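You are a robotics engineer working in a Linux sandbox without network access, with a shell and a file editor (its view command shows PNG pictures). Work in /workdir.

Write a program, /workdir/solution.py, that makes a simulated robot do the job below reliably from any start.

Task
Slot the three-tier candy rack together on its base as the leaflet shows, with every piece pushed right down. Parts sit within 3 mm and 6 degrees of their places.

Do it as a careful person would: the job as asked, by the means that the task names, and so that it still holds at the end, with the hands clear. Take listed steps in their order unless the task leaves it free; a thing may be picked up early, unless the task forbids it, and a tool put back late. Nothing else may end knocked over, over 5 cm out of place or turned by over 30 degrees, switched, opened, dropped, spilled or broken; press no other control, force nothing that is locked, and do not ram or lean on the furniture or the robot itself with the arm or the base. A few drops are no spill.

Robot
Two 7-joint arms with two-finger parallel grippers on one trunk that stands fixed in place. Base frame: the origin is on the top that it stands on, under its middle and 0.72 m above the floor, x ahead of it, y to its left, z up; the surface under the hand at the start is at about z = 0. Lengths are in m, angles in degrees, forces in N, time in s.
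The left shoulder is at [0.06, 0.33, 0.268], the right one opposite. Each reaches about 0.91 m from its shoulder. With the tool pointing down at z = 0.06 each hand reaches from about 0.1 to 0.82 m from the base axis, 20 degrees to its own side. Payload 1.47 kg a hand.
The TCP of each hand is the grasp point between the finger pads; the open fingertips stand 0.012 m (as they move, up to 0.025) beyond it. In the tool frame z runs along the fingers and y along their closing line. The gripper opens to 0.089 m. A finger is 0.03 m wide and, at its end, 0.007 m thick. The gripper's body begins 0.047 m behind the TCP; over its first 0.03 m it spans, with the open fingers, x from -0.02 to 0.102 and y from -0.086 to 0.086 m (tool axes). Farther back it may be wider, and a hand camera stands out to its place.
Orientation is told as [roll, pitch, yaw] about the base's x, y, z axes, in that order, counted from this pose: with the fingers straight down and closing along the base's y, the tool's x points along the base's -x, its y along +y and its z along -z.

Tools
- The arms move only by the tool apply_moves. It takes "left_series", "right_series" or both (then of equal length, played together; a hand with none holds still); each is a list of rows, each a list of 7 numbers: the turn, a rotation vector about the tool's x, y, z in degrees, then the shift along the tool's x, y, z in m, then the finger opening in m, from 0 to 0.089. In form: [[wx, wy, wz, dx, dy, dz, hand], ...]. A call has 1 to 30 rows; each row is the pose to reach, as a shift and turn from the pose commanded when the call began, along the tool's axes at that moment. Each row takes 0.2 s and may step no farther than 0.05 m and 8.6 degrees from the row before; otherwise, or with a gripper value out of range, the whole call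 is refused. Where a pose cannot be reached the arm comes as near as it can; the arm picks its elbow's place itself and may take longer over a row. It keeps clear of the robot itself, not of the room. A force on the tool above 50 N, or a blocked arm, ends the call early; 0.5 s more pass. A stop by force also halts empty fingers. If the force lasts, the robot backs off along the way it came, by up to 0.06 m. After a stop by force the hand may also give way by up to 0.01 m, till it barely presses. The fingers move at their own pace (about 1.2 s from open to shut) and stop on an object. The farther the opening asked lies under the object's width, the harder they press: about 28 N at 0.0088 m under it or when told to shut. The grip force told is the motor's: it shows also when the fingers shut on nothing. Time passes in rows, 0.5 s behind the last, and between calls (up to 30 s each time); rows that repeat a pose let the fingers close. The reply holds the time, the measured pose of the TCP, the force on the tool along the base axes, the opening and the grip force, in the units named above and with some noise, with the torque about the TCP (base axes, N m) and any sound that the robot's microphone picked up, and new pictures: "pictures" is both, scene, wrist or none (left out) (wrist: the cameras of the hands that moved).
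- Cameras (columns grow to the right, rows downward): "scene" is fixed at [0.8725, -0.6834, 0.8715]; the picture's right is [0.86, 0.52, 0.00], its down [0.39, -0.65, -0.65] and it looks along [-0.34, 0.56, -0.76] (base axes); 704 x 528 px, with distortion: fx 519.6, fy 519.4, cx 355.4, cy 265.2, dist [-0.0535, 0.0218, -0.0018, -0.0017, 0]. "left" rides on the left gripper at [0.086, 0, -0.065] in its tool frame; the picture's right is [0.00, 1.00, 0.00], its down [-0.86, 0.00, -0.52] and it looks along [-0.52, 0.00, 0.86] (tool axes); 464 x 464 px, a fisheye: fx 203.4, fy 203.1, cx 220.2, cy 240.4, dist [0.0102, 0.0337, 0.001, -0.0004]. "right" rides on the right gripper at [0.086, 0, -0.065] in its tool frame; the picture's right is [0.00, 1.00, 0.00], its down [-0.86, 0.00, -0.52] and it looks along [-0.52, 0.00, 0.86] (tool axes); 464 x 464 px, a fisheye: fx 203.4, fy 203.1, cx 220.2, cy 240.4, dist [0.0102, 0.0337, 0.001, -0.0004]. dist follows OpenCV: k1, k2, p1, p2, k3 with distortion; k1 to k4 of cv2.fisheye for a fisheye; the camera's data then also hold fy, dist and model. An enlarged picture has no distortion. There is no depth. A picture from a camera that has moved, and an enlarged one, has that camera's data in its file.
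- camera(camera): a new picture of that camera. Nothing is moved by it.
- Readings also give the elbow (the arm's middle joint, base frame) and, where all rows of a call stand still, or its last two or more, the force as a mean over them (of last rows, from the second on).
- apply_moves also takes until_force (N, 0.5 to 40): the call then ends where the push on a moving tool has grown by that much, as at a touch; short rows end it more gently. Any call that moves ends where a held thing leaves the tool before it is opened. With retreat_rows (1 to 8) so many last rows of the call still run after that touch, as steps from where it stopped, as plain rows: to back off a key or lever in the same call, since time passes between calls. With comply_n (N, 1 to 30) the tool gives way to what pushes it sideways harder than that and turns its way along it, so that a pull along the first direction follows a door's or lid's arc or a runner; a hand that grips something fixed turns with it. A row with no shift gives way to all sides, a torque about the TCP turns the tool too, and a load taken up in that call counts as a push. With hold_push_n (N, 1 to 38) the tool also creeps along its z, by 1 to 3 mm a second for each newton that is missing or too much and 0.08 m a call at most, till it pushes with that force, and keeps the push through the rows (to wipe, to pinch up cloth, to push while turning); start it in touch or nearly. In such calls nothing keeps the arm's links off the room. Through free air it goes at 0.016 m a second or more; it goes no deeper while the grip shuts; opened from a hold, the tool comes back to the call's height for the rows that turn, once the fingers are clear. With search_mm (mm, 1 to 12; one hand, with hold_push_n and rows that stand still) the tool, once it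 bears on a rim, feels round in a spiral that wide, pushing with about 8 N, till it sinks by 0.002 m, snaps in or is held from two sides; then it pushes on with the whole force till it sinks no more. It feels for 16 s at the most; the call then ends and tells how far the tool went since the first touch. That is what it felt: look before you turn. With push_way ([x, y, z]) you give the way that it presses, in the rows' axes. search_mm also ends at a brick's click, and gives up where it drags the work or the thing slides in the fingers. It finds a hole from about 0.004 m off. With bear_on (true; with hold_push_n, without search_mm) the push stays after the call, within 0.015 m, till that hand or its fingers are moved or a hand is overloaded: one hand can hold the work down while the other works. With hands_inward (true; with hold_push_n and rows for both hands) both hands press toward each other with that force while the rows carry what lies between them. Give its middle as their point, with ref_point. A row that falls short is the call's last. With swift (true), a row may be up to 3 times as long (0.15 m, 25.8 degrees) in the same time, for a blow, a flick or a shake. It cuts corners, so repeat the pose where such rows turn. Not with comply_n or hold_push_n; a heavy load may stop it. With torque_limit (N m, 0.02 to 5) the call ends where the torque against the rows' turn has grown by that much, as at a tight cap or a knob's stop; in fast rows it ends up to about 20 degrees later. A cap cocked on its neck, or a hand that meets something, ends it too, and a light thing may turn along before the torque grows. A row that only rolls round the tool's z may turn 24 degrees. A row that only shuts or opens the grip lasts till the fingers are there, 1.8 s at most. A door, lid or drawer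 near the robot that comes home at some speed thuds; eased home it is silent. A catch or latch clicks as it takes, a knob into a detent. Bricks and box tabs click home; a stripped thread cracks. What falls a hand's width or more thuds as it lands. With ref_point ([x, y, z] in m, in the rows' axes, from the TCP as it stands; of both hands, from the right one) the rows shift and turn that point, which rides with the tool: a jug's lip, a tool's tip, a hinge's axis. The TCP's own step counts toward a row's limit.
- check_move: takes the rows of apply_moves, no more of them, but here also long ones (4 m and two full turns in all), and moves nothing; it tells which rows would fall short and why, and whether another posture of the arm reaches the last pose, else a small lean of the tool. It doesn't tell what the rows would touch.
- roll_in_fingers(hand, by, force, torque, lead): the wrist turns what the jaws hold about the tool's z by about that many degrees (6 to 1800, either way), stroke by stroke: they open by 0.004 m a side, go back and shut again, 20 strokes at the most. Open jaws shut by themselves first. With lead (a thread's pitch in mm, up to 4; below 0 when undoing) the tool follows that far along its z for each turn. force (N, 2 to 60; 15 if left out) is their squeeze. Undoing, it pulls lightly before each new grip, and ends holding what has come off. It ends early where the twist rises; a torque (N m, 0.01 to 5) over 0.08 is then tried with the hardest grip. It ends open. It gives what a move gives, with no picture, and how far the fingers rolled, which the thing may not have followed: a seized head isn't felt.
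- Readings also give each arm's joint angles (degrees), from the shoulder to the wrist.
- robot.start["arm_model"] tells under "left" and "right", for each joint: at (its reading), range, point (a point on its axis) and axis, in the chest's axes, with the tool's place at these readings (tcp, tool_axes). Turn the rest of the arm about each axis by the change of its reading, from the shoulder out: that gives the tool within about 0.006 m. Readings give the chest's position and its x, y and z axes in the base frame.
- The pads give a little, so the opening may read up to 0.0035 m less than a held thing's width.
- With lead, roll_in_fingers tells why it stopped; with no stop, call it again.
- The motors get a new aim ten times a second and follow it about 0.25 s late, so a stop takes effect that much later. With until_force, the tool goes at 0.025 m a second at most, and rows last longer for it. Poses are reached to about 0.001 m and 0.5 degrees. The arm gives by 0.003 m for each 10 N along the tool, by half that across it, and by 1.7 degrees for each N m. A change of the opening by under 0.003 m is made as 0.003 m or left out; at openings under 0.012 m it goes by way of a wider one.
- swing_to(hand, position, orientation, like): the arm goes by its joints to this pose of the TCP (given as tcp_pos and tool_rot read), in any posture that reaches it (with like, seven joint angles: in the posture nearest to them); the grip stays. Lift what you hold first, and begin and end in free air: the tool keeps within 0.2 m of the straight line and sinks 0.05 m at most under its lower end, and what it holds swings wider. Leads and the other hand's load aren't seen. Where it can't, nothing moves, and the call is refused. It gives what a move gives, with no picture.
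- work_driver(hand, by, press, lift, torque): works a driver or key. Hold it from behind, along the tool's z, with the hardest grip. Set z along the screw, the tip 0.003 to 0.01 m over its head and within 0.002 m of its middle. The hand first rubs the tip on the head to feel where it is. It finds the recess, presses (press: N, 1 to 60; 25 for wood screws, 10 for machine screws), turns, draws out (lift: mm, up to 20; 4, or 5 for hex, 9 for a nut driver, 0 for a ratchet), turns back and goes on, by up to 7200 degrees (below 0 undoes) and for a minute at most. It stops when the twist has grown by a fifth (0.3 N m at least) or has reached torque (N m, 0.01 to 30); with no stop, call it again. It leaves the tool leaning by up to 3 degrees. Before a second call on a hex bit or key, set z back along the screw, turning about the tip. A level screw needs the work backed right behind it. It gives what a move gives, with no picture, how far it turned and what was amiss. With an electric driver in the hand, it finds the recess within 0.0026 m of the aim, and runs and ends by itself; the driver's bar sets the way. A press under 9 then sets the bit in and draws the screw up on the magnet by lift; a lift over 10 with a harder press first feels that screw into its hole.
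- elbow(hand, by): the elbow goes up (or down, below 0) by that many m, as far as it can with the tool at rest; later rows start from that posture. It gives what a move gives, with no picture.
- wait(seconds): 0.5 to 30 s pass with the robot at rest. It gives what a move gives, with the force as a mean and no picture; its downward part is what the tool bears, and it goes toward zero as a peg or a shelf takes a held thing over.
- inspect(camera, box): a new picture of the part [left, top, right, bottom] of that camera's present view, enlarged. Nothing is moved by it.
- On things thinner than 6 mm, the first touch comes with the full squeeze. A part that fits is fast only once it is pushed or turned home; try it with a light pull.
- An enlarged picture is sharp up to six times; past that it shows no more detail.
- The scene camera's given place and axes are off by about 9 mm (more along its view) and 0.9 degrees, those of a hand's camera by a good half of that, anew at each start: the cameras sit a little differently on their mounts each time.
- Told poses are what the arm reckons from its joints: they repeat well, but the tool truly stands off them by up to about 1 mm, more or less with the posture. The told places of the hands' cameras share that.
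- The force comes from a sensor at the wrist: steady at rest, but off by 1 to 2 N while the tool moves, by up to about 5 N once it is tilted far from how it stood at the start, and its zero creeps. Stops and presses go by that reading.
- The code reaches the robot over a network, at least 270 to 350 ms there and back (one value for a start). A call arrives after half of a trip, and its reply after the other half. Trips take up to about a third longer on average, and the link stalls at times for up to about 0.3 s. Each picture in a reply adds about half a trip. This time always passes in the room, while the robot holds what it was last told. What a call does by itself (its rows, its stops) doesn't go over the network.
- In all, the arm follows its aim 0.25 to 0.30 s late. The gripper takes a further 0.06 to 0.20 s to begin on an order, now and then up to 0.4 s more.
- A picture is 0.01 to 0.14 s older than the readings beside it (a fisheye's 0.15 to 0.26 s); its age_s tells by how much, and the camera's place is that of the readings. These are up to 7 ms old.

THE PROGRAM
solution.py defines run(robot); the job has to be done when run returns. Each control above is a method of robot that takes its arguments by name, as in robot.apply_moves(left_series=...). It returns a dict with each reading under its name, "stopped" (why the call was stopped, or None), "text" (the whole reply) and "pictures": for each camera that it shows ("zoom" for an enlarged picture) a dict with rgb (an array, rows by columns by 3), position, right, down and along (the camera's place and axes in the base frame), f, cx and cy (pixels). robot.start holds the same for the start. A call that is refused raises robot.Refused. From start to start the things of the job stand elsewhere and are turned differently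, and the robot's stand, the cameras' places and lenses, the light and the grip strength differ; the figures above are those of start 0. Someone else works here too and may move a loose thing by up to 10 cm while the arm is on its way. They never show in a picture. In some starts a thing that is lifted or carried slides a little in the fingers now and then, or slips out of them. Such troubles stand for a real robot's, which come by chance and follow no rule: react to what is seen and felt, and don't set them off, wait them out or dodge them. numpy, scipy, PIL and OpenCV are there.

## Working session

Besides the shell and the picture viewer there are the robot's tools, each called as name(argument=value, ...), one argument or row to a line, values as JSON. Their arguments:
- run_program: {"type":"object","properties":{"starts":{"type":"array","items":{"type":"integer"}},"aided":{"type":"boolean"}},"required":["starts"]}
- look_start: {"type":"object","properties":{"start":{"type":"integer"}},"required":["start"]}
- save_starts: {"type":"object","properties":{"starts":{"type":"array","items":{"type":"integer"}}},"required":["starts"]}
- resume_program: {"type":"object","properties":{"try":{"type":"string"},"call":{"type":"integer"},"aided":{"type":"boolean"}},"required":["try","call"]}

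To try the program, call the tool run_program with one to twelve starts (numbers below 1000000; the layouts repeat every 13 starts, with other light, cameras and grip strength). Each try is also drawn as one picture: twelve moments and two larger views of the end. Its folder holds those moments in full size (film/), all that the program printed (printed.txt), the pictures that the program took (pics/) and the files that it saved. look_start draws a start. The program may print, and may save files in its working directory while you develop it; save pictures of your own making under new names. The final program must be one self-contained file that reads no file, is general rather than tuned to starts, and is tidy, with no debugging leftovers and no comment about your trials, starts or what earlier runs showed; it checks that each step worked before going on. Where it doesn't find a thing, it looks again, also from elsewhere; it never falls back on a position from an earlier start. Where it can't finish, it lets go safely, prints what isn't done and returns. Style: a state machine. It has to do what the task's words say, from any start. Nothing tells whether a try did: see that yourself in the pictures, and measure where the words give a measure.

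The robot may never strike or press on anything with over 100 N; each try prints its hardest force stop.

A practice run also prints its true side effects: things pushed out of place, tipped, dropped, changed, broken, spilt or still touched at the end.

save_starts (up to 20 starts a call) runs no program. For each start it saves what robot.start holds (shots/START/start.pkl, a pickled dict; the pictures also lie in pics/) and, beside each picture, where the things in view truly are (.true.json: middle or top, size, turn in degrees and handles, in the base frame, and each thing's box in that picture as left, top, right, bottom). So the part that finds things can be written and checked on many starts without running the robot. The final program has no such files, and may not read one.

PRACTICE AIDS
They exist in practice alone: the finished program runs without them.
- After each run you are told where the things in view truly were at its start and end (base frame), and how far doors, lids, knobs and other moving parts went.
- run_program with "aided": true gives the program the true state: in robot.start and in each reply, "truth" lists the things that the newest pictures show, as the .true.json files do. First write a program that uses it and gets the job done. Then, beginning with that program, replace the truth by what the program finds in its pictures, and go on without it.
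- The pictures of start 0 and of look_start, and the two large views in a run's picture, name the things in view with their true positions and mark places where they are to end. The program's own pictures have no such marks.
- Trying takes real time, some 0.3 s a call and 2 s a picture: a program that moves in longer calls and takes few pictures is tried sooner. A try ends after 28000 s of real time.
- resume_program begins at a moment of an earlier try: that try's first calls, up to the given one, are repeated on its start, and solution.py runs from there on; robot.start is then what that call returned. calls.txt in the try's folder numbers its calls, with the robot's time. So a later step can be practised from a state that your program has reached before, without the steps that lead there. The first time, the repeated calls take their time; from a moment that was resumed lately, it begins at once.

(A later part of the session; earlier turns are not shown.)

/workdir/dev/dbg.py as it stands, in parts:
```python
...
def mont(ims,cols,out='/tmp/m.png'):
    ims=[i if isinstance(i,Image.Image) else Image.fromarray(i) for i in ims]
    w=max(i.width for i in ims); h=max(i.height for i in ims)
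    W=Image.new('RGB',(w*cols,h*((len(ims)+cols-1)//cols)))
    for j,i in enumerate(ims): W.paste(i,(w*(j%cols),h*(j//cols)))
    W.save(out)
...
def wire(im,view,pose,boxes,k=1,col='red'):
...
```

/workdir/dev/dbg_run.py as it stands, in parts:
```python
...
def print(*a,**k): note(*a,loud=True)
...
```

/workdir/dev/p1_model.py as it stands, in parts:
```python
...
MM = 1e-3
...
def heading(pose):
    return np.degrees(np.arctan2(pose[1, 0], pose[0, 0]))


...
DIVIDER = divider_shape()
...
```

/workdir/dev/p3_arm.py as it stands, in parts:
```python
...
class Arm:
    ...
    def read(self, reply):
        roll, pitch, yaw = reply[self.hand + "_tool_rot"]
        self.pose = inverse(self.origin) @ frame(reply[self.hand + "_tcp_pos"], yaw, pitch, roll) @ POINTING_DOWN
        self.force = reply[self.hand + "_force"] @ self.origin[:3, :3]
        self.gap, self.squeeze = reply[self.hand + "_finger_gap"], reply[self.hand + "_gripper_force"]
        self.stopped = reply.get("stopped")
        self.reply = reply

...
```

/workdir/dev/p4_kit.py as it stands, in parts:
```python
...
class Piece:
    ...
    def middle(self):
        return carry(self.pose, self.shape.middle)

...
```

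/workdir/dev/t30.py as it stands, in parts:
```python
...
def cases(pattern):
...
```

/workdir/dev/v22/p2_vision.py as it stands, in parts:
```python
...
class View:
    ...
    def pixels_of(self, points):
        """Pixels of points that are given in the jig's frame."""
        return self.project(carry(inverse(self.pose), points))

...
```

run_program(
  starts=[43,44,45,46,49,50,53,54,55,56,57,58],
  aided=true,
)

```text
start 43: the program ran to its end; ended at 880 s after 307 calls; force stops 0; side effects: none; picture: runs/023_start43/film.png
truly, at the start (base frame, m): stepped rack side middle [0.457, -0.355, 0.083], turned 90.0 degrees; stepped rack side middle [0.405, -0.355, 0.083], turned 90.0 degrees; slotted rack shelf middle [0.656, 0.245, 0.029], turned 90.0 degrees; slotted rack shelf middle [0.486, 0.245, 0.029], turned 90.0 degrees; slotted rack shelf middle [0.571, 0.245, 0.029], turned 90.0 degrees; rack lip middle [0.665, -0.355, 0.052], turned 90.0 degrees; rack lip middle [0.613, -0.355, 0.052], turned 90.0 degrees; rack lip middle [0.561, -0.355, 0.052], turned 90.0 degrees; rack header middle [0.509, -0.355, 0.07], turned 90.0 degrees; lane divider middle [0.405, 0.153, 0.033], turned 180.0 degrees; lane divider middle [0.405, 0.199, 0.033], turned 180.0 degrees; lane divider middle [0.405, 0.245, 0.033], turned 180.0 degrees; lane divider middle [0.405, 0.291, 0.033], turned 180.0 degrees; lane divider middle [0.405, 0.337, 0.033], turned 180.0 degrees; candy rack leaflet middle [0.23, 0.291, 0.133], turned 90.0 degrees; candy rack base middle [0.535, -0.055, 0.022], turned 90.0 degrees
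truly, at the end (base frame, m): stepped rack side middle [0.535, -0.155, 0.084], turned -180.0 degrees; stepped rack side middle [0.535, 0.045, 0.084], turned -180.0 degrees; slotted rack shelf middle [0.535, -0.055, 0.109], turned 90.0 degrees; slotted rack shelf middle [0.597, -0.055, 0.084], turned 90.0 degrees; slotted rack shelf middle [0.473, -0.055, 0.134], turned 90.0 degrees; rack lip middle [0.628, -0.055, 0.067], turned 90.0 degrees; rack lip middle [0.566, -0.055, 0.092], turned 90.0 degrees; rack lip middle [0.504, -0.055, 0.117], turned 90.0 degrees; rack header middle [0.359, -0.047, 0.015], turned 91.0 degrees; lane divider middle [0.405, 0.153, 0.033], turned 180.0 degrees; lane divider middle [0.405, 0.199, 0.033], turned 180.0 degrees; lane divider middle [0.405, 0.245, 0.033], turned 180.0 degrees; lane divider middle [0.405, 0.291, 0.033], turned 180.0 degrees; lane divider middle [0.405, 0.337, 0.033], turned 180.0 degrees; painted trim middle [0.37, 0.76, 0.189], turned -90.0 degrees; routing template middle [0.22, 0.76, 0.189], turned -90.0 degrees
   DROP 44 align left side tool at [ -0.3  99.7 168.1]
left side: it slipped out of the fingers
   DROP 208 transport header tool at [-95.   -0.1 262.7]
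header: it slipped out of the fingers
header: the second hand does not see it
header: the second hand does not see it
header: the second hand does not see it
header: the second hand does not see it
header: the second hand does not see it
header: the second hand does not see it
header: the second hand does not see it
header: the left arm met something on its way
   TEXT 295 inspect  stopped (right hand): the held thing left the tool; the commanded pose is now the measured one
Looking round: the left arm met something on its way
Not done: header, divider 1, divider 2, divider 3, divider 4, divider 5

start 44: the program ran to its end; ended at 1264 s after 461 calls; force stops 0; side effects: candy header on the floor; picture: runs/023_start44/film.png
truly, at the start (base frame, m): stepped rack side middle [0.214, -0.15, 0.083], turned 45.0 degrees; stepped rack side middle [0.177, -0.113, 0.083], turned 45.0 degrees; slotted rack shelf middle [0.779, 0.134, 0.029], turned 45.0 degrees; slotted rack shelf middle [0.658, 0.254, 0.029], turned 45.0 degrees; slotted rack shelf middle [0.718, 0.194, 0.029], turned 45.0 degrees; rack lip middle [0.361, -0.297, 0.052], turned 45.0 degrees; rack lip middle [0.324, -0.26, 0.052], turned 45.0 degrees; rack lip middle [0.287, -0.223, 0.052], turned 45.0 degrees; rack header middle [0.25, -0.187, 0.07], turned 45.0 degrees; lane divider middle [0.536, 0.246, 0.033], turned 135.0 degrees; lane divider middle [0.569, 0.279, 0.033], turned 135.0 degrees; lane divider middle [0.601, 0.311, 0.033], turned 135.0 degrees; lane divider middle [0.634, 0.344, 0.033], turned 135.0 degrees; lane divider middle [0.666, 0.376, 0.033], turned 135.0 degrees; candy rack leaflet middle [0.523, 0.469, 0.133], turned 47.0 degrees; candy rack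 base middle [0.481, 0.007, 0.022], turned 45.0 degrees
truly, at the end (base frame, m): stepped rack side middle [0.411, -0.064, 0.084], turned 135.0 degrees; stepped rack side middle [0.552, 0.078, 0.084], turned 135.0 degrees; slotted rack shelf middle [0.481, 0.007, 0.109], turned 45.0 degrees; slotted rack shelf middle [0.525, -0.037, 0.084], turned 45.0 degrees; slotted rack shelf middle [0.438, 0.051, 0.134], turned 45.0 degrees; rack lip middle [0.547, -0.059, 0.067], turned 45.0 degrees; rack lip middle [0.503, -0.015, 0.092], turned 45.0 degrees; rack lip middle [0.459, 0.029, 0.117], turned 45.0 degrees; rack header middle [0.616, -0.735, -0.717], turned 46.0 degrees; lane divider middle [0.536, 0.246, 0.033], turned 135.0 degrees; lane divider middle [0.569, 0.279, 0.033], turned 135.0 degrees; lane divider middle [0.601, 0.311, 0.033], turned 135.0 degrees; lane divider middle [0.634, 0.344, 0.033], turned 135.0 degrees; lane divider middle [0.666, 0.376, 0.033], turned 135.0 degrees; candy rack leaflet middle [0.523, 0.469, 0.133], turned 47.0 degrees
   DROP 60 transport right side tool at [ -65.2 -266.8  234.2]
right side: it slipped out of the fingers
   DROP 143 align shelf 2 tool at [ -0.8 -48.3 141.1]
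shelf 2: it slipped out of the fingers
   DROP 209 transport lip 1 tool at [ 95.3  -0.2 220.3]
lip 1: it slipped out of the fingers
   TEXT 235 lift lip 1 stopped in row 8 (right hand): the held thing left the tool; the commanded pose is now the measured one
lip 1: it slipped out of the fingers
   DROP 283 lift lip 2 tool at [  78.3 -301.8  220.9]
lip 2: it slipped out of the fingers
   DROP 348 transport header tool at [-95.   -0.7 261.9]
header: it slipped out of the fingers
header: the second hand does not see it
header: the second hand does not see it
header: the second hand does not see it
header: the second hand does not see it
header: the second hand does not see it
header: it is not where it was
header: it is not where it was
header: the second hand does not see it
Not done: header, divider 1, divider 2, divider 3, divider 4, divider 5

start 45: the simulator could not run this start; take another

start 46: the program ran to its end; ended at 1331 s after 478 calls; force stops 0; side effects: none; picture: runs/023_start46/film.png
truly, at the start (base frame, m): stepped rack side middle [0.214, -0.15, 0.083], turned 45.0 degrees; stepped rack side middle [0.177, -0.113, 0.083], turned 45.0 degrees; slotted rack shelf middle [0.779, 0.134, 0.029], turned 45.0 degrees; slotted rack shelf middle [0.658, 0.254, 0.029], turned 45.0 degrees; slotted rack shelf middle [0.718, 0.194, 0.029], turned 45.0 degrees; rack lip middle [0.361, -0.297, 0.052], turned 45.0 degrees; rack lip middle [0.324, -0.26, 0.052], turned 45.0 degrees; rack lip middle [0.287, -0.223, 0.052], turned 45.0 degrees; rack header middle [0.25, -0.187, 0.07], turned 45.0 degrees; lane divider middle [0.536, 0.246, 0.033], turned 135.0 degrees; lane divider middle [0.569, 0.279, 0.033], turned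 135.0 degrees; lane divider middle [0.601, 0.311, 0.033], turned 135.0 degrees; lane divider middle [0.634, 0.344, 0.033], turned 135.0 degrees; lane divider middle [0.666, 0.376, 0.033], turned 135.0 degrees; candy rack base middle [0.481, 0.007, 0.022], turned 45.0 degrees; rack jig board middle [0.481, 0.007, 0.023], turned 45.0 degrees
truly, at the end (base frame, m): stepped rack side middle [0.41, -0.064, 0.084], turned 135.0 degrees; stepped rack side middle [0.552, 0.077, 0.084], turned 135.0 degrees; slotted rack shelf middle [0.482, 0.007, 0.109], turned 45.0 degrees; slotted rack shelf middle [0.525, -0.037, 0.084], turned 45.0 degrees; slotted rack shelf middle [0.438, 0.051, 0.134], turned 45.0 degrees; rack lip middle [0.547, -0.059, 0.067], turned 45.0 degrees; rack lip middle [0.503, -0.015, 0.092], turned 45.0 degrees; rack lip middle [0.459, 0.029, 0.117], turned 45.0 degrees; rack header middle [0.415, 0.073, 0.16], turned 45.0 degrees; lane divider middle [0.502, -0.06, 0.097], turned -45.0 degrees; lane divider middle [0.549, -0.014, 0.097], turned 135.0 degrees; lane divider middle [0.458, -0.017, 0.122], turned 135.0 degrees; lane divider middle [0.505, 0.03, 0.122], turned 135.0 degrees; lane divider middle [0.438, 0.051, 0.147], turned 135.0 degrees; candy rack leaflet middle [0.473, 0.504, 0.133], turned 43.0 degrees
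   DROP 61 align right side tool at [   0.2 -100.6  123.4]
right side: the right arm cannot follow its path
   DROP 87 transport shelf 1 tool at [ 17.7 120.  173.8]
shelf 1: it slipped out of the fingers
lip 1: it stops 54 mm above its seat
lip 1: it does not sit in its place
   DROP 258 transport lip 3 tool at [-28.8   0.5 239.5]
lip 3: it slipped out of the fingers
   DROP 309 transport header tool at [-94.8   0.2 261.7]
header: it slipped out of the fingers
   DROP 334 transport divider 1 tool at [-131.6  207.5  250.3]
divider 1: it slipped out of the fingers
The rack is assembled.
TRUE worst 0.9 mm, tilt 0, clock 1330

start 49: the program ran to its end; ended at 1750 s after 628 calls; force stops 0; side effects: none; picture: runs/023_start49/film.png
truly, at the start (base frame, m): stepped rack side middle [0.457, -0.355, 0.083], turned 90.0 degrees; stepped rack side middle [0.405, -0.355, 0.083], turned 90.0 degrees; slotted rack shelf middle [0.656, 0.245, 0.029], turned 90.0 degrees; slotted rack shelf middle [0.486, 0.245, 0.029], turned 90.0 degrees; slotted rack shelf middle [0.571, 0.245, 0.029], turned 90.0 degrees; rack lip middle [0.665, -0.355, 0.052], turned 90.0 degrees; rack lip middle [0.613, -0.355, 0.052], turned 90.0 degrees; rack lip middle [0.561, -0.355, 0.052], turned 90.0 degrees; rack header middle [0.509, -0.355, 0.07], turned 90.0 degrees; lane divider middle [0.405, 0.153, 0.033], turned 180.0 degrees; lane divider middle [0.405, 0.199, 0.033], turned 180.0 degrees; lane divider middle [0.405, 0.245, 0.033], turned 180.0 degrees; lane divider middle [0.405, 0.291, 0.033], turned 180.0 degrees; lane divider middle [0.405, 0.337, 0.033], turned 180.0 degrees; candy rack leaflet middle [0.244, 0.24, 0.133], turned 91.0 degrees; candy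 rack base middle [0.535, -0.055, 0.022], turned 90.0 degrees
truly, at the end (base frame, m): stepped rack side middle [0.535, -0.155, 0.084], turned 180.0 degrees; stepped rack side middle [0.535, 0.045, 0.084], turned 180.0 degrees; slotted rack shelf middle [0.535, -0.055, 0.109], turned -90.0 degrees; slotted rack shelf middle [0.597, -0.055, 0.084], turned 90.0 degrees; slotted rack shelf middle [0.473, -0.055, 0.134], turned 90.0 degrees; rack lip middle [0.628, -0.055, 0.067], turned 90.0 degrees; rack lip middle [0.566, -0.055, 0.092], turned 90.0 degrees; rack lip middle [0.504, -0.055, 0.117], turned 90.0 degrees; rack header middle [0.442, -0.055, 0.16], turned 90.0 degrees; lane divider middle [0.598, -0.089, 0.105], turned 175.0 degrees; lane divider middle [0.405, 0.199, 0.033], turned 180.0 degrees; lane divider middle [0.405, 0.245, 0.033], turned 180.0 degrees; lane divider middle [0.405, 0.291, 0.033], turned 180.0 degrees; lane divider middle [0.405, 0.337, 0.033], turned 180.0 degrees; painted trim middle [0.37, 0.76, 0.189], turned -90.0 degrees; routing template middle [0.22, 0.76, 0.189], turned -90.0 degrees
   DROP 42 transport left side tool at [ -0.1  99.6 249.4]
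left side: it slipped out of the fingers
63 poke left side 201.8 r [125.8 115.8   5.2] [-88.  -0.   7.] LOST true-est [ -6.1 -24.3  -0.5] tilt 88 grip 62 w30 INDIRECT cpu 54.5
   DROP 301 transport lip 3 tool at [-10.8 -99.4 240.5]
lip 3: it slipped out of the fingers
   TEXT 327 lift lip 3 stopped in row 8 (right hand): the held thing left the tool; the commanded pose is now the measured one
lip 3: it slipped out of the fingers
   TEXT 354 lift lip 3 stopped in row 8 (right hand): the held thing left the tool; the commanded pose is now the measured one
lip 3: it slipped out of the fingers
   DROP 425 align divider 1 tool at [ 65.7 -32.8 156.1]
divider 1: it slipped out of the fingers
475 poke divider 1 1376.8 r [24.6 -2.1 58.5] [-2. -2. 90.] LOST true-est [ 38.7 -31.6   8.5] tilt 18 grip 7 w6 direct cpu 3.7
divider 1: no hand can get at it
522 poke divider 1 1494.6 r [ 25.6 -25.8  59. ] [  4.  -2. -90.] LOST true-est [38.  -8.4  8. ] tilt 18 grip 7 w6 direct cpu 4.2
divider 1: no hand can get at it
569 poke divider 1 1607.6 r [24.8 -9.7 57.9] [-2. -0. 90.] LOST true-est [ 38.5 -24.3   9.1] tilt 18 grip 7 w6 direct cpu 3.7
divider 1: no hand can get at it
616 poke divider 1 1714.8 r [ 24.1 -19.2  58.6] [  1.   1. -90.] LOST true-est [ 39.  -14.7   8.4] tilt 18 grip 7 w6 direct cpu 3.5
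divider 1: no hand can get at it
Not done: divider 1, divider 2, divider 3, divider 4, divider 5

start 50: the simulator could not run this start; take another

start 53: the program ran to its end; ended at 1174 s after 393 calls; force stops 0; side effects: none; picture: runs/023_start53/film.png
truly, at the start (base frame, m): stepped rack side middle [0.214, -0.15, 0.083], turned 45.0 degrees; stepped rack side middle [0.177, -0.113, 0.083], turned 45.0 degrees; slotted rack shelf middle [0.779, 0.134, 0.029], turned 45.0 degrees; slotted rack shelf middle [0.658, 0.254, 0.029], turned 45.0 degrees; slotted rack shelf middle [0.718, 0.194, 0.029], turned 45.0 degrees; rack lip middle [0.361, -0.297, 0.052], turned 45.0 degrees; rack lip middle [0.324, -0.26, 0.052], turned 45.0 degrees; rack lip middle [0.287, -0.223, 0.052], turned 45.0 degrees; rack header middle [0.25, -0.187, 0.07], turned 45.0 degrees; lane divider middle [0.536, 0.246, 0.033], turned 135.0 degrees; lane divider middle [0.569, 0.279, 0.033], turned 135.0 degrees; lane divider middle [0.601, 0.311, 0.033], turned 135.0 degrees; lane divider middle [0.634, 0.344, 0.033], turned 135.0 degrees; lane divider middle [0.666, 0.376, 0.033], turned 135.0 degrees; candy rack base middle [0.481, 0.007, 0.022], turned 45.0 degrees; rack jig board middle [0.481, 0.007, 0.023], turned 45.0 degrees
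truly, at the end (base frame, m): stepped rack side middle [0.409, -0.063, 0.084], turned 135.0 degrees; stepped rack side middle [0.551, 0.078, 0.084], turned 135.0 degrees; slotted rack shelf middle [0.48, 0.008, 0.109], turned 45.0 degrees; slotted rack shelf middle [0.524, -0.036, 0.084], turned 45.0 degrees; slotted rack shelf middle [0.437, 0.051, 0.134], turned 45.0 degrees; rack lip middle [0.546, -0.058, 0.067], turned 45.0 degrees; rack lip middle [0.502, -0.014, 0.092], turned 45.0 degrees; rack lip middle [0.458, 0.03, 0.117], turned 45.0 degrees; rack header middle [0.414, 0.073, 0.16], turned 45.0 degrees; lane divider middle [0.5, -0.06, 0.097], turned 135.0 degrees; lane divider middle [0.547, -0.013, 0.097], turned 135.0 degrees; lane divider middle [0.508, 0.133, 0.164], turned -155.0 degrees; lane divider middle [0.634, 0.344, 0.033], turned 135.0 degrees; lane divider middle [0.666, 0.376, 0.033], turned 135.0 degrees; candy rack leaflet middle [0.534, 0.482, 0.133], turned 48.0 degrees
   DROP 44 align left side tool at [  0.4  99.5 153.2]
left side: it slipped out of the fingers
   DROP 272 transport divider 3 tool at [ -9.1  -3.1 260.4]
divider 3: it slipped out of the fingers
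291 poke divider 3 874.1 l [-39.  -13.7  84.7] [-2. -1. 90.] LOST true-est [ 99.7 -20.  -25.7] tilt 0 grip 7 w6 direct cpu 3.7
divider 3: no hand can get at it
310 poke divider 3 922.5 l [-127.4    9.6  -38.1] [ -2.  -4. -90.] LOST true-est [ 56.7  98.1 164.2] tilt 90 grip 7 w6 direct cpu 0.0
divider 3: no hand can get at it
367 poke divider 3 1069.5 l [-232.5  233.2   34.2] [-28.  17.  83.] LOST true-est [105.9 110.6 -37.7] tilt 0 grip 7 w6 direct cpu 4.1
divider 3: no hand can get at it
381 poke divider 3 1130.7 l [-232.3  232.8   34.1] [-29.  17.  83.] LOST true-est [105.8 111.  -37.7] tilt 0 grip 7 w6 direct cpu 5.6
divider 3: no hand can get at it
Not done: divider 3, divider 4, divider 5

start 54: the program ran to its end; ended at 1578 s after 549 calls; force stops 0; side effects: none; picture: runs/023_start54/film.png
truly, at the start (base frame, m): stepped rack side middle [0.214, -0.15, 0.083], turned 45.0 degrees; stepped rack side middle [0.177, -0.113, 0.083], turned 45.0 degrees; slotted rack shelf middle [0.779, 0.134, 0.029], turned 45.0 degrees; slotted rack shelf middle [0.658, 0.254, 0.029], turned 45.0 degrees; slotted rack shelf middle [0.718, 0.194, 0.029], turned 45.0 degrees; rack lip middle [0.361, -0.297, 0.052], turned 45.0 degrees; rack lip middle [0.324, -0.26, 0.052], turned 45.0 degrees; rack lip middle [0.287, -0.223, 0.052], turned 45.0 degrees; rack header middle [0.25, -0.187, 0.07], turned 45.0 degrees; lane divider middle [0.536, 0.246, 0.033], turned 135.0 degrees; lane divider middle [0.569, 0.279, 0.033], turned 135.0 degrees; lane divider middle [0.601, 0.311, 0.033], turned 135.0 degrees; lane divider middle [0.634, 0.344, 0.033], turned 135.0 degrees; lane divider middle [0.666, 0.376, 0.033], turned 135.0 degrees; candy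 rack leaflet middle [0.495, 0.484, 0.133], turned 46.0 degrees; candy rack base middle [0.481, 0.007, 0.022], turned 45.0 degrees
truly, at the end (base frame, m): stepped rack side middle [0.41, -0.063, 0.084], turned 135.0 degrees; stepped rack side middle [0.552, 0.078, 0.084], turned 135.0 degrees; slotted rack shelf middle [0.481, 0.007, 0.109], turned 45.0 degrees; slotted rack shelf middle [0.525, -0.036, 0.084], turned 45.0 degrees; slotted rack shelf middle [0.437, 0.051, 0.134], turned 45.0 degrees; rack lip middle [0.546, -0.058, 0.067], turned 45.0 degrees; rack lip middle [0.503, -0.014, 0.092], turned 45.0 degrees; rack lip middle [0.459, 0.029, 0.117], turned 45.0 degrees; rack header middle [0.415, 0.073, 0.16], turned 45.0 degrees; lane divider middle [0.502, -0.06, 0.097], turned 135.0 degrees; lane divider middle [0.549, -0.013, 0.097], turned 135.0 degrees; lane divider middle [0.458, -0.016, 0.122], turned 135.0 degrees; lane divider middle [0.455, 0.287, 0.024], turned 139.0 degrees; lane divider middle [0.666, 0.376, 0.033], turned 135.0 degrees; candy rack leaflet middle [0.495, 0.484, 0.133], turned 46.0 degrees
   DROP 79 transport shelf 1 tool at [ 61.8   0.  173.1]
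shelf 1: it slipped out of the fingers
   DROP 225 transport divider 1 tool at [-88.  154.5 249.7]
divider 1: it slipped out of the fingers
245 poke divider 1 722.9 l [-197.6  275.2  -25.7] [ 91.   1. 179.] LOST true-est [  0.4 -12.5  -0.1] tilt 90 grip 129 w34 INDIRECT cpu 11.0
divider 1: the fingers met something
   DROP 395 transport divider 4 tool at [-23.   96.3 245.5]
divider 4: it slipped out of the fingers
448 poke divider 4 1308.1 l [-91.9  43.4  86.6] [-24.   1. -90.] LOST true-est [ 87.8 -75.7  -1.8] tilt 0 grip 7 w6 direct cpu 4.0
divider 4: no hand can get at it
509 poke divider 4 1458.6 l [-266.9  203.9   35.1] [-27.  17.  81.] LOST true-est [ 53.8 -27.2 -47.8] tilt 44 grip 7 w6 direct cpu 4.1
divider 4: no hand can get at it
523 poke divider 4 1503.3 l [-265.9  203.8   35.4] [-29.  17.  81.] LOST true-est [ 53.1 -27.  -48. ] tilt 44 grip 7 w6 direct cpu 5.1
divider 4: no hand can get at it
537 poke divider 4 1543.9 l [-265.8  203.6   35.6] [-29.  17.  81.] LOST true-est [ 53.  -26.9 -48.1] tilt 44 grip 7 w6 direct cpu 4.2
divider 4: no hand can get at it
Not done: divider 4, divider 5

start 55: the simulator could not run this start; take another

start 56: the simulator could not run this start; take another

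start 57: the simulator could not run this start; take another

start 58: the program ran to its end; ended at 1149 s after 418 calls; force stops 0; side effects: none; picture: runs/023_start58/film.png
truly, at the start (base frame, m): stepped rack side middle [0.214, -0.15, 0.083], turned 45.0 degrees; stepped rack side middle [0.177, -0.113, 0.083], turned 45.0 degrees; slotted rack shelf middle [0.779, 0.134, 0.029], turned 45.0 degrees; slotted rack shelf middle [0.658, 0.254, 0.029], turned 45.0 degrees; slotted rack shelf middle [0.718, 0.194, 0.029], turned 45.0 degrees; rack lip middle [0.361, -0.297, 0.052], turned 45.0 degrees; rack lip middle [0.324, -0.26, 0.052], turned 45.0 degrees; rack lip middle [0.287, -0.223, 0.052], turned 45.0 degrees; rack header middle [0.25, -0.187, 0.07], turned 45.0 degrees; lane divider middle [0.536, 0.246, 0.033], turned 135.0 degrees; lane divider middle [0.569, 0.279, 0.033], turned 135.0 degrees; lane divider middle [0.601, 0.311, 0.033], turned 135.0 degrees; lane divider middle [0.634, 0.344, 0.033], turned 135.0 degrees; lane divider middle [0.666, 0.376, 0.033], turned 135.0 degrees; candy rack base middle [0.481, 0.007, 0.022], turned 45.0 degrees; rack jig board middle [0.481, 0.007, 0.023], turned 45.0 degrees
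truly, at the end (base frame, m): stepped rack side middle [0.411, -0.064, 0.084], turned 135.0 degrees; stepped rack side middle [0.552, 0.078, 0.084], turned 135.0 degrees; slotted rack shelf middle [0.482, 0.007, 0.109], turned 45.0 degrees; slotted rack shelf middle [0.525, -0.037, 0.084], turned 45.0 degrees; slotted rack shelf middle [0.438, 0.051, 0.134], turned 45.0 degrees; rack lip middle [0.547, -0.059, 0.067], turned 45.0 degrees; rack lip middle [0.504, -0.015, 0.092], turned 45.0 degrees; rack lip middle [0.459, 0.029, 0.117], turned 45.0 degrees; rack header middle [0.416, 0.072, 0.16], turned 45.0 degrees; lane divider middle [0.502, -0.06, 0.097], turned 135.0 degrees; lane divider middle [0.549, -0.014, 0.097], turned 135.0 degrees; lane divider middle [0.459, -0.016, 0.122], turned 135.0 degrees; lane divider middle [0.505, 0.03, 0.122], turned 135.0 degrees; lane divider middle [0.493, 0.092, 0.141], turned -135.0 degrees; candy rack leaflet middle [0.493, 0.499, 0.133], turned 34.0 degrees
   DROP 298 transport divider 5 tool at [-58.6   0.4 263.1]
divider 5: it slipped out of the fingers
317 poke divider 5 904.4 l [-37.3  79.7 134.4] [-99.  58. 169.] LOST true-est [ 3.3  4.3 -6.6] tilt 121 grip 50 w6 INDIRECT cpu 4.0
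divider 5: the fingers missed it
389 poke divider 5 1059.5 l [-42.7  67.6 111.9] [-90.  -0.  90.] LOST true-est [-0.3  1.2  0.2] tilt 90 grip 77 w52 INDIRECT cpu 1.5
divider 5: no hand can get at it
406 poke divider 5 1112.4 l [-42.9  67.3 112.2] [ 90.   0. -90.] LOST true-est [-0.1  1.4 -0.2] tilt 90 grip 77 w52 INDIRECT cpu 1.9
divider 5: no hand can get at it
Not done: divider 5
```

```bash
cd /workdir/runs; grep -A42 "DROP 208" 023_start43/notes.txt | grep -v -E "choose|recover" | cut -c1-200; echo; grep -A60 "DROP 348" 023_start44/notes.txt | grep -v -E "choose|recover" | cut -c1-200 | head -30
```

```text
   DROP 208 transport header tool at [-95.   -0.1 262.7]
207 transport header 568.7 at [ 0.1  2.2 78.7  0.1  0.   0.1] F [-0.2 -0.  -0.6] true-est [-154.9  -25.1 -236.1] tilt 90 cpu 0.1
header: it slipped out of the fingers
210 find header 570.9 r [-95.2   0.1 154.1] [ 0.  0. 90.] LOST true-est [-154.9  -25.1 -236.1] tilt 90 grip 2 w6 direct cpu 0.0
210 search header 605.3 r [-305.9  -27.3  -24.2] [93.  0. 92.] loose true-est [0.1 0.2 1.4] tilt 90 cpu 20.2
      match header [-0.4 -1.  -0.4  0.1  0.1 -0.1] err [0.1 0.1 0.  0.2 0.  0.1] sup 0.84 slots 0.00 seen 0.44
228 find header 640.8 r [-306.3  -27.7  -25.2] [93.  0. 92.] loose true-est [0.5 0.5 2.5] tilt 90 grip 99 w15 INDIRECT cpu 5.2
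      match header [-0.1  0.   0.1 -0.2  0.   0. ] err [0.1 0.1 0.  0.1 0.  0.1] sup 0.86 slots 0.00 seen 0.44
231 approach header 645.5 r [-306.2  -27.8  -25.2] [93.  0. 92.] loose true-est [0.3 0.7 2.2] tilt 90 grip 99 w15 INDIRECT cpu 0.4
233 grasp header 656.1 at [ -27.6  213.  -100.1   93.1    1.6    1.8] F [-0.3  0.5 -0.1] true-est [0.2 0.5 1.7] tilt 90 cpu 0.0
236 lift header 660.9 at [-27.9 204.4  48.8  93.2   1.8   1.7] F [-0.1  0.7 -1.5] true-est [ -7.5  -1.2 -29.1] tilt 108 cpu 0.0
      match header [ 0.2 -2.7 -7.6  3.5 -1.5  0.7] err [0.2 0.8 1.5 2.5 0.6 0.4] sup 0.21 slots 0.00 seen 0.19
      match header [-0.  -0.4 -0.3 -0.1 -0.3 -0. ] err [0.2 0.3 0.3 0.2 0.1 0.1] sup 0.24 slots 0.00 seen 0.30
238 hand_over header 678.3 l [-211.4   32.6  278.6] [ 37.  -2. 180.] loose true-est [  1.9  27.4 -27. ] tilt 61 grip 2 w6 direct cpu 1.3
header: the second hand does not see it
246 lift header 687.1 at [ 34.7 118.3 247.7  26.6  26.5  87.2] F [-0.1  0.7 -1.6] true-est [  3.2  28.1 -37.6] tilt 61 cpu 0.0
      match header [ 0.2 -1.4 -6.   2.6 -1.1  0.9] err [0.2 1.1 2.4 3.2 0.8 0.4] sup 0.25 slots 0.00 seen 0.18
      match header [ 0.1  0.2  0.6 -0.4  0.2 -0.3] err [0.2 0.4 0.4 0.2 0.1 0.1] sup 0.28 slots 0.00 seen 0.29
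247 hand_over header 697.4 l [-234.    32.5  281. ] [  36.   -2. -180.] loose true-est [  1.9  28.2 -30. ] tilt 61 grip 8 w6 direct cpu 1.3
header: the second hand does not see it
254 lift header 705.4 at [ 34.4 140.6 247.1  26.6  26.5  87.2] F [-0.   0.4 -1.4] true-est [  2.5  28.4 -38. ] tilt 62 cpu 0.0
      match header [ 0.2 -2.8 -6.5  3.  -1.2  0.4] err [0.2 1.  2.1 3.  0.7 0.4] sup 0.31 slots 0.00 seen 0.19
      match header [ 0.1  0.5  1.4  0.4 -0.8  0.4] err [0.2 0.3 0.3 0.2 0.1 0.1] sup 0.24 slots 0.00 seen 0.30
255 hand_over header 715.8 l [-188.7   33.1  279.3] [ 37.  -1. 180.] loose true-est [  1.5  26.2 -29.1] tilt 62 grip 14 w6 direct cpu 1.3
header: the second hand does not see it
262 lift header 724.7 at [ 34.2  95.5 247.   26.6  26.5  87.2] F [-0.   0.7 -1.1] true-est [  3.4  27.5 -37.9] tilt 62 cpu 0.0
      match header [ 0.2 -2.6 -7.4  3.3 -1.8  0.6] err [0.2 2.5 1.1 1.9 0.4 1.4] sup 0.20 slots 0.00 seen 0.19
      match header [-0.2  0.5 -0.3 -0.1  0.2  0.2] err [0.2 0.4 0.2 0.2 0.1 0.1] sup 0.25 slots 0.00 seen 0.41
263 hand_over header 734.5 l [-191.8   17.7  267.5] [  38.   10. -163.] loose true-est [ -0.7  27.5 -29.8] tilt 64 grip 0 w6 direct cpu 1.1
header: the second hand does not see it
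270 lift header 743.0 at [ 19.5 100.6 234.9  12.9  40.   99.9] F [-0.   0.8 -1.5] true-est [  2.3  28.8 -38.2] tilt 65 cpu 0.0
      match header [ 0.4 -3.5 -5.8  3.2 -1.2 -0.3] err [0.2 0.6 1.2 2.  0.4 0.3] sup 0.28 slots 0.00 seen 0.19
      match header [ 0.  -0.5 -0.3 -0.5  0.  -0.2] err [0.2 0.3 0.3 0.1 0.2 0.1] sup 0.29 slots 0.00 seen 0.30
271 hand_over header 752.7 l [-222.6   52.2  291.1] [ 39. -13. 161.] loose true-est [  3.2  24.8 -31.8] tilt 68 grip 4 w6 direct cpu 35.4
header: the second hand does not see it

   DROP 348 transport header tool at [-95.   -0.7 261.9]
347 transport header 976.2 at [ 0.1  1.9 78.2 -0.1 -0.1 -0. ] F [-0.4  0.5  0.5] true-est [-162.9  -77.6 -235.6] tilt 90 cpu 0.1
header: it slipped out of the fingers
350 find header 978.2 r [-94.9   0.1 153.6] [-0. -0. 90.] LOST true-est [-162.9  -77.6 -235.6] tilt 90 grip 3 w6 direct cpu 0.0
350 search header 1011.6 l [-312.3  -85.3  -23. ] [92.  0. 98.] loose true-est [-1.   0.3 -1.1] tilt 90 cpu 15.9
      match header [-0.1 -0.3 -0.2  0.3 -0.   0.1] err [0.1 0.2 0.  0.2 0.  0.1] sup 0.85 slots 0.00 seen 0.65
365 find header 1030.5 l [-312.5  -85.4  -23.3] [92.  0. 98.] loose true-est [-0.8  0.4 -0.6] tilt 90 grip 97 w15 INDIRECT cpu 1.0
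      match header [-0.2 -1.6 -0.5 -1.8 -0.  -0. ] err [0.1 0.1 0.  0.1 0.  0.1] sup 0.82 slots 0.00 seen 0.58
368 approach header 1034.2 l [-313.1  -85.8  -24.9] [90.  0. 98.] loose true-est [-0.3  0.8 -0.8] tilt 90 grip 97 w15 INDIRECT cpu 0.3
370 grasp header 1044.0 at [ -85.1  220.3 -100.2   90.2    6.1    5.9] F [-0.4 -0.2  0.2] true-est [ 0.   0.1 -0.8] tilt 90 cpu 0.0
373 lift header 1048.7 at [-84.1 213.4  51.4  92.1   5.9   5.5] F [-0.4 -0.3 -0.9] true-est [ -0.5  -1.3 -13.6] tilt 98 cpu 0.0
      match header [-1.  -5.8 -0.1  0.2  0.6 -3.6] err [0.2 0.6 0.5 1.  0.1 0.2] sup 0.70 slots 0.00 seen 0.22
      match header [-0.  -0.2 -0.2 -0.4  0.  -0. ] err [0.1 0.3 0.2 0.2 0.1 0.1] sup 0.48 slots 0.00 seen 0.29
375 hand_over header 1064.7 r [-44.  -20.5 292. ] [45.  3. 43.] loose true-est [  4.5  -6.1 -12.5] tilt 58 grip 3 w6 direct cpu 1.6
header: the second hand does not see it
383 lift header 1072.9 at [-16.6 -46.8 256.8  42.5 -17.7 -42.4] F [-0.4 -0.4 -1.3] true-est [  7.2  -9.8 -17.8] tilt 59 cpu 0.0
      match header [-1.1 -5.8 -0.1 -0.1  0.7 -3.7] err [0.2 0.7 0.6 1.1 0.1 0.2] sup 0.77 slots 0.00 seen 0.22
      match header [ 0.   0.1  0.1  0.1 -0.   0. ] err [0.1 0.3 0.3 0.2 0.1 0.1] sup 0.43 slots 0.00 seen 0.29
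384 hand_over header 1083.8 r [-27.7  -4.6 292. ] [45.  3. 43.] loose true-est [  4.5  -6.  -13.7] tilt 59 grip 9 w6 direct cpu 1.3
header: the second hand does not see it
391 lift header 1093.4 at [ -0.9 -62.4 256.4  42.6 -17.7 -42.5] F [-0.4  0.1 -1.1] true-est [  7.8  -9.1 -17.4] tilt 59 cpu 0.0
      match header [-1.  -6.8 -0.9 -1.1  0.6 -3.5] err [0.2 0.6 0.5 1.1 0.1 0.2] sup 0.79 slots 0.00 seen 0.22
      match header [ 0.1  0.4  0.3  0.7 -0.1  0.1] err [0.1 0.3 0.3 0.2 0.1 0.1] sup 0.41 slots 0.00 seen 0.29
392 hand_over header 1103.6 r [-59.7 -36.  290.8] [44.  3. 43.] loose true-est [  5.2  -6.8 -13.2] tilt 59 grip 15 w6 direct cpu 1.1
header: the second hand does not see it
399 lift header 1111.7 at [-32.7 -30.8 257.1  42.5 -17.7 -42.4] F [-0.4 -0.1 -0.9] true-est [  7.7  -9.2 -17.1] tilt 59 cpu 0.0
      match header [-0.9 -5.6 -0.3 -1.6  0.6 -2.9] err [0.2 0.7 0.6 1.1 0.1 0.3] sup 0.62 slots 0.00 seen 0.21
      match header [ 0.1 -1.  -0.2 -0.6 -0.1 -0.4] err [0.1 0.3 0.2 0.2 0.1 0.1] sup 0.46 slots 0.00 seen 0.30
400 hand_over header 1123.2 r [-65.4 -23.5 278.4] [45. 16. 58.] loose true-est [  5.3  -7.9 -13.7] tilt 62 grip 1 w6 direct cpu 2.4
header: the second hand does not see it
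```

```bash
cd /workdir/dev; cat > t44.py <<'E'
exec(open('t30.py').read().split("if __name__")[0])
ims=[]
want={'023_start49':'divider 1','023_start53':'divider 3','023_start54':'divider 4','023_start58':'divider 5'}
for run,name in want.items():
  for run,st,job,views,t in cases(run):
    p=job.piece
    if p.name!=name: continue
    print(run,p.name,'last',(p.middle()/MM).round(),'true',t and ((t[0]/MM).round().tolist(),t[1]['tilt'],t[1]['yaw']-heading(job.arms[0].origin)),'found',st['poses'][st['piece']][:3,3]/MM,len(views))
    for v in views[:5]:
        im=big(v); 
        if t is not None:
            x,y=v.pixels_of(t[0]); ImageDraw.Draw(im).ellipse([x-40,y-40,x+40,y+40],outline='red')
        wire(im,v,st['poses'][st['piece']],DIVIDER.parts[0][1],col='cyan')
        ims.append(im.resize((380,380)))
    ims+= [Image.new('RGB',(380,380))]*(5-len(views))
mont(ims,5)
E
python t44.py
```

```text
023_start49 divider 1 last [ 64. -34. 135.] true ([63.0, -34.0, 77.0], 18, np.float64(174.97515605223845)) found [24.55 -2.07 58.51] 5
023_start53 divider 3 last [ -9.  -3. 239.] true ([-70.0, 108.0, 135.0], 90, np.float64(-110.01331715454779)) found [-38.97 -13.73  84.68] 5
023_start54 divider 4 last [-23.  96. 224.] true ([-216.0, 179.0, -5.0], 44, np.float64(183.97420225280752)) found [-91.93  43.43  86.64] 5
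023_start58 divider 5 last [-59.   0. 242.] true ([-31.0, 111.0, 134.0], 95, np.float64(-9.951563784739761)) found [-29.89 119.01 134.38] 5
```

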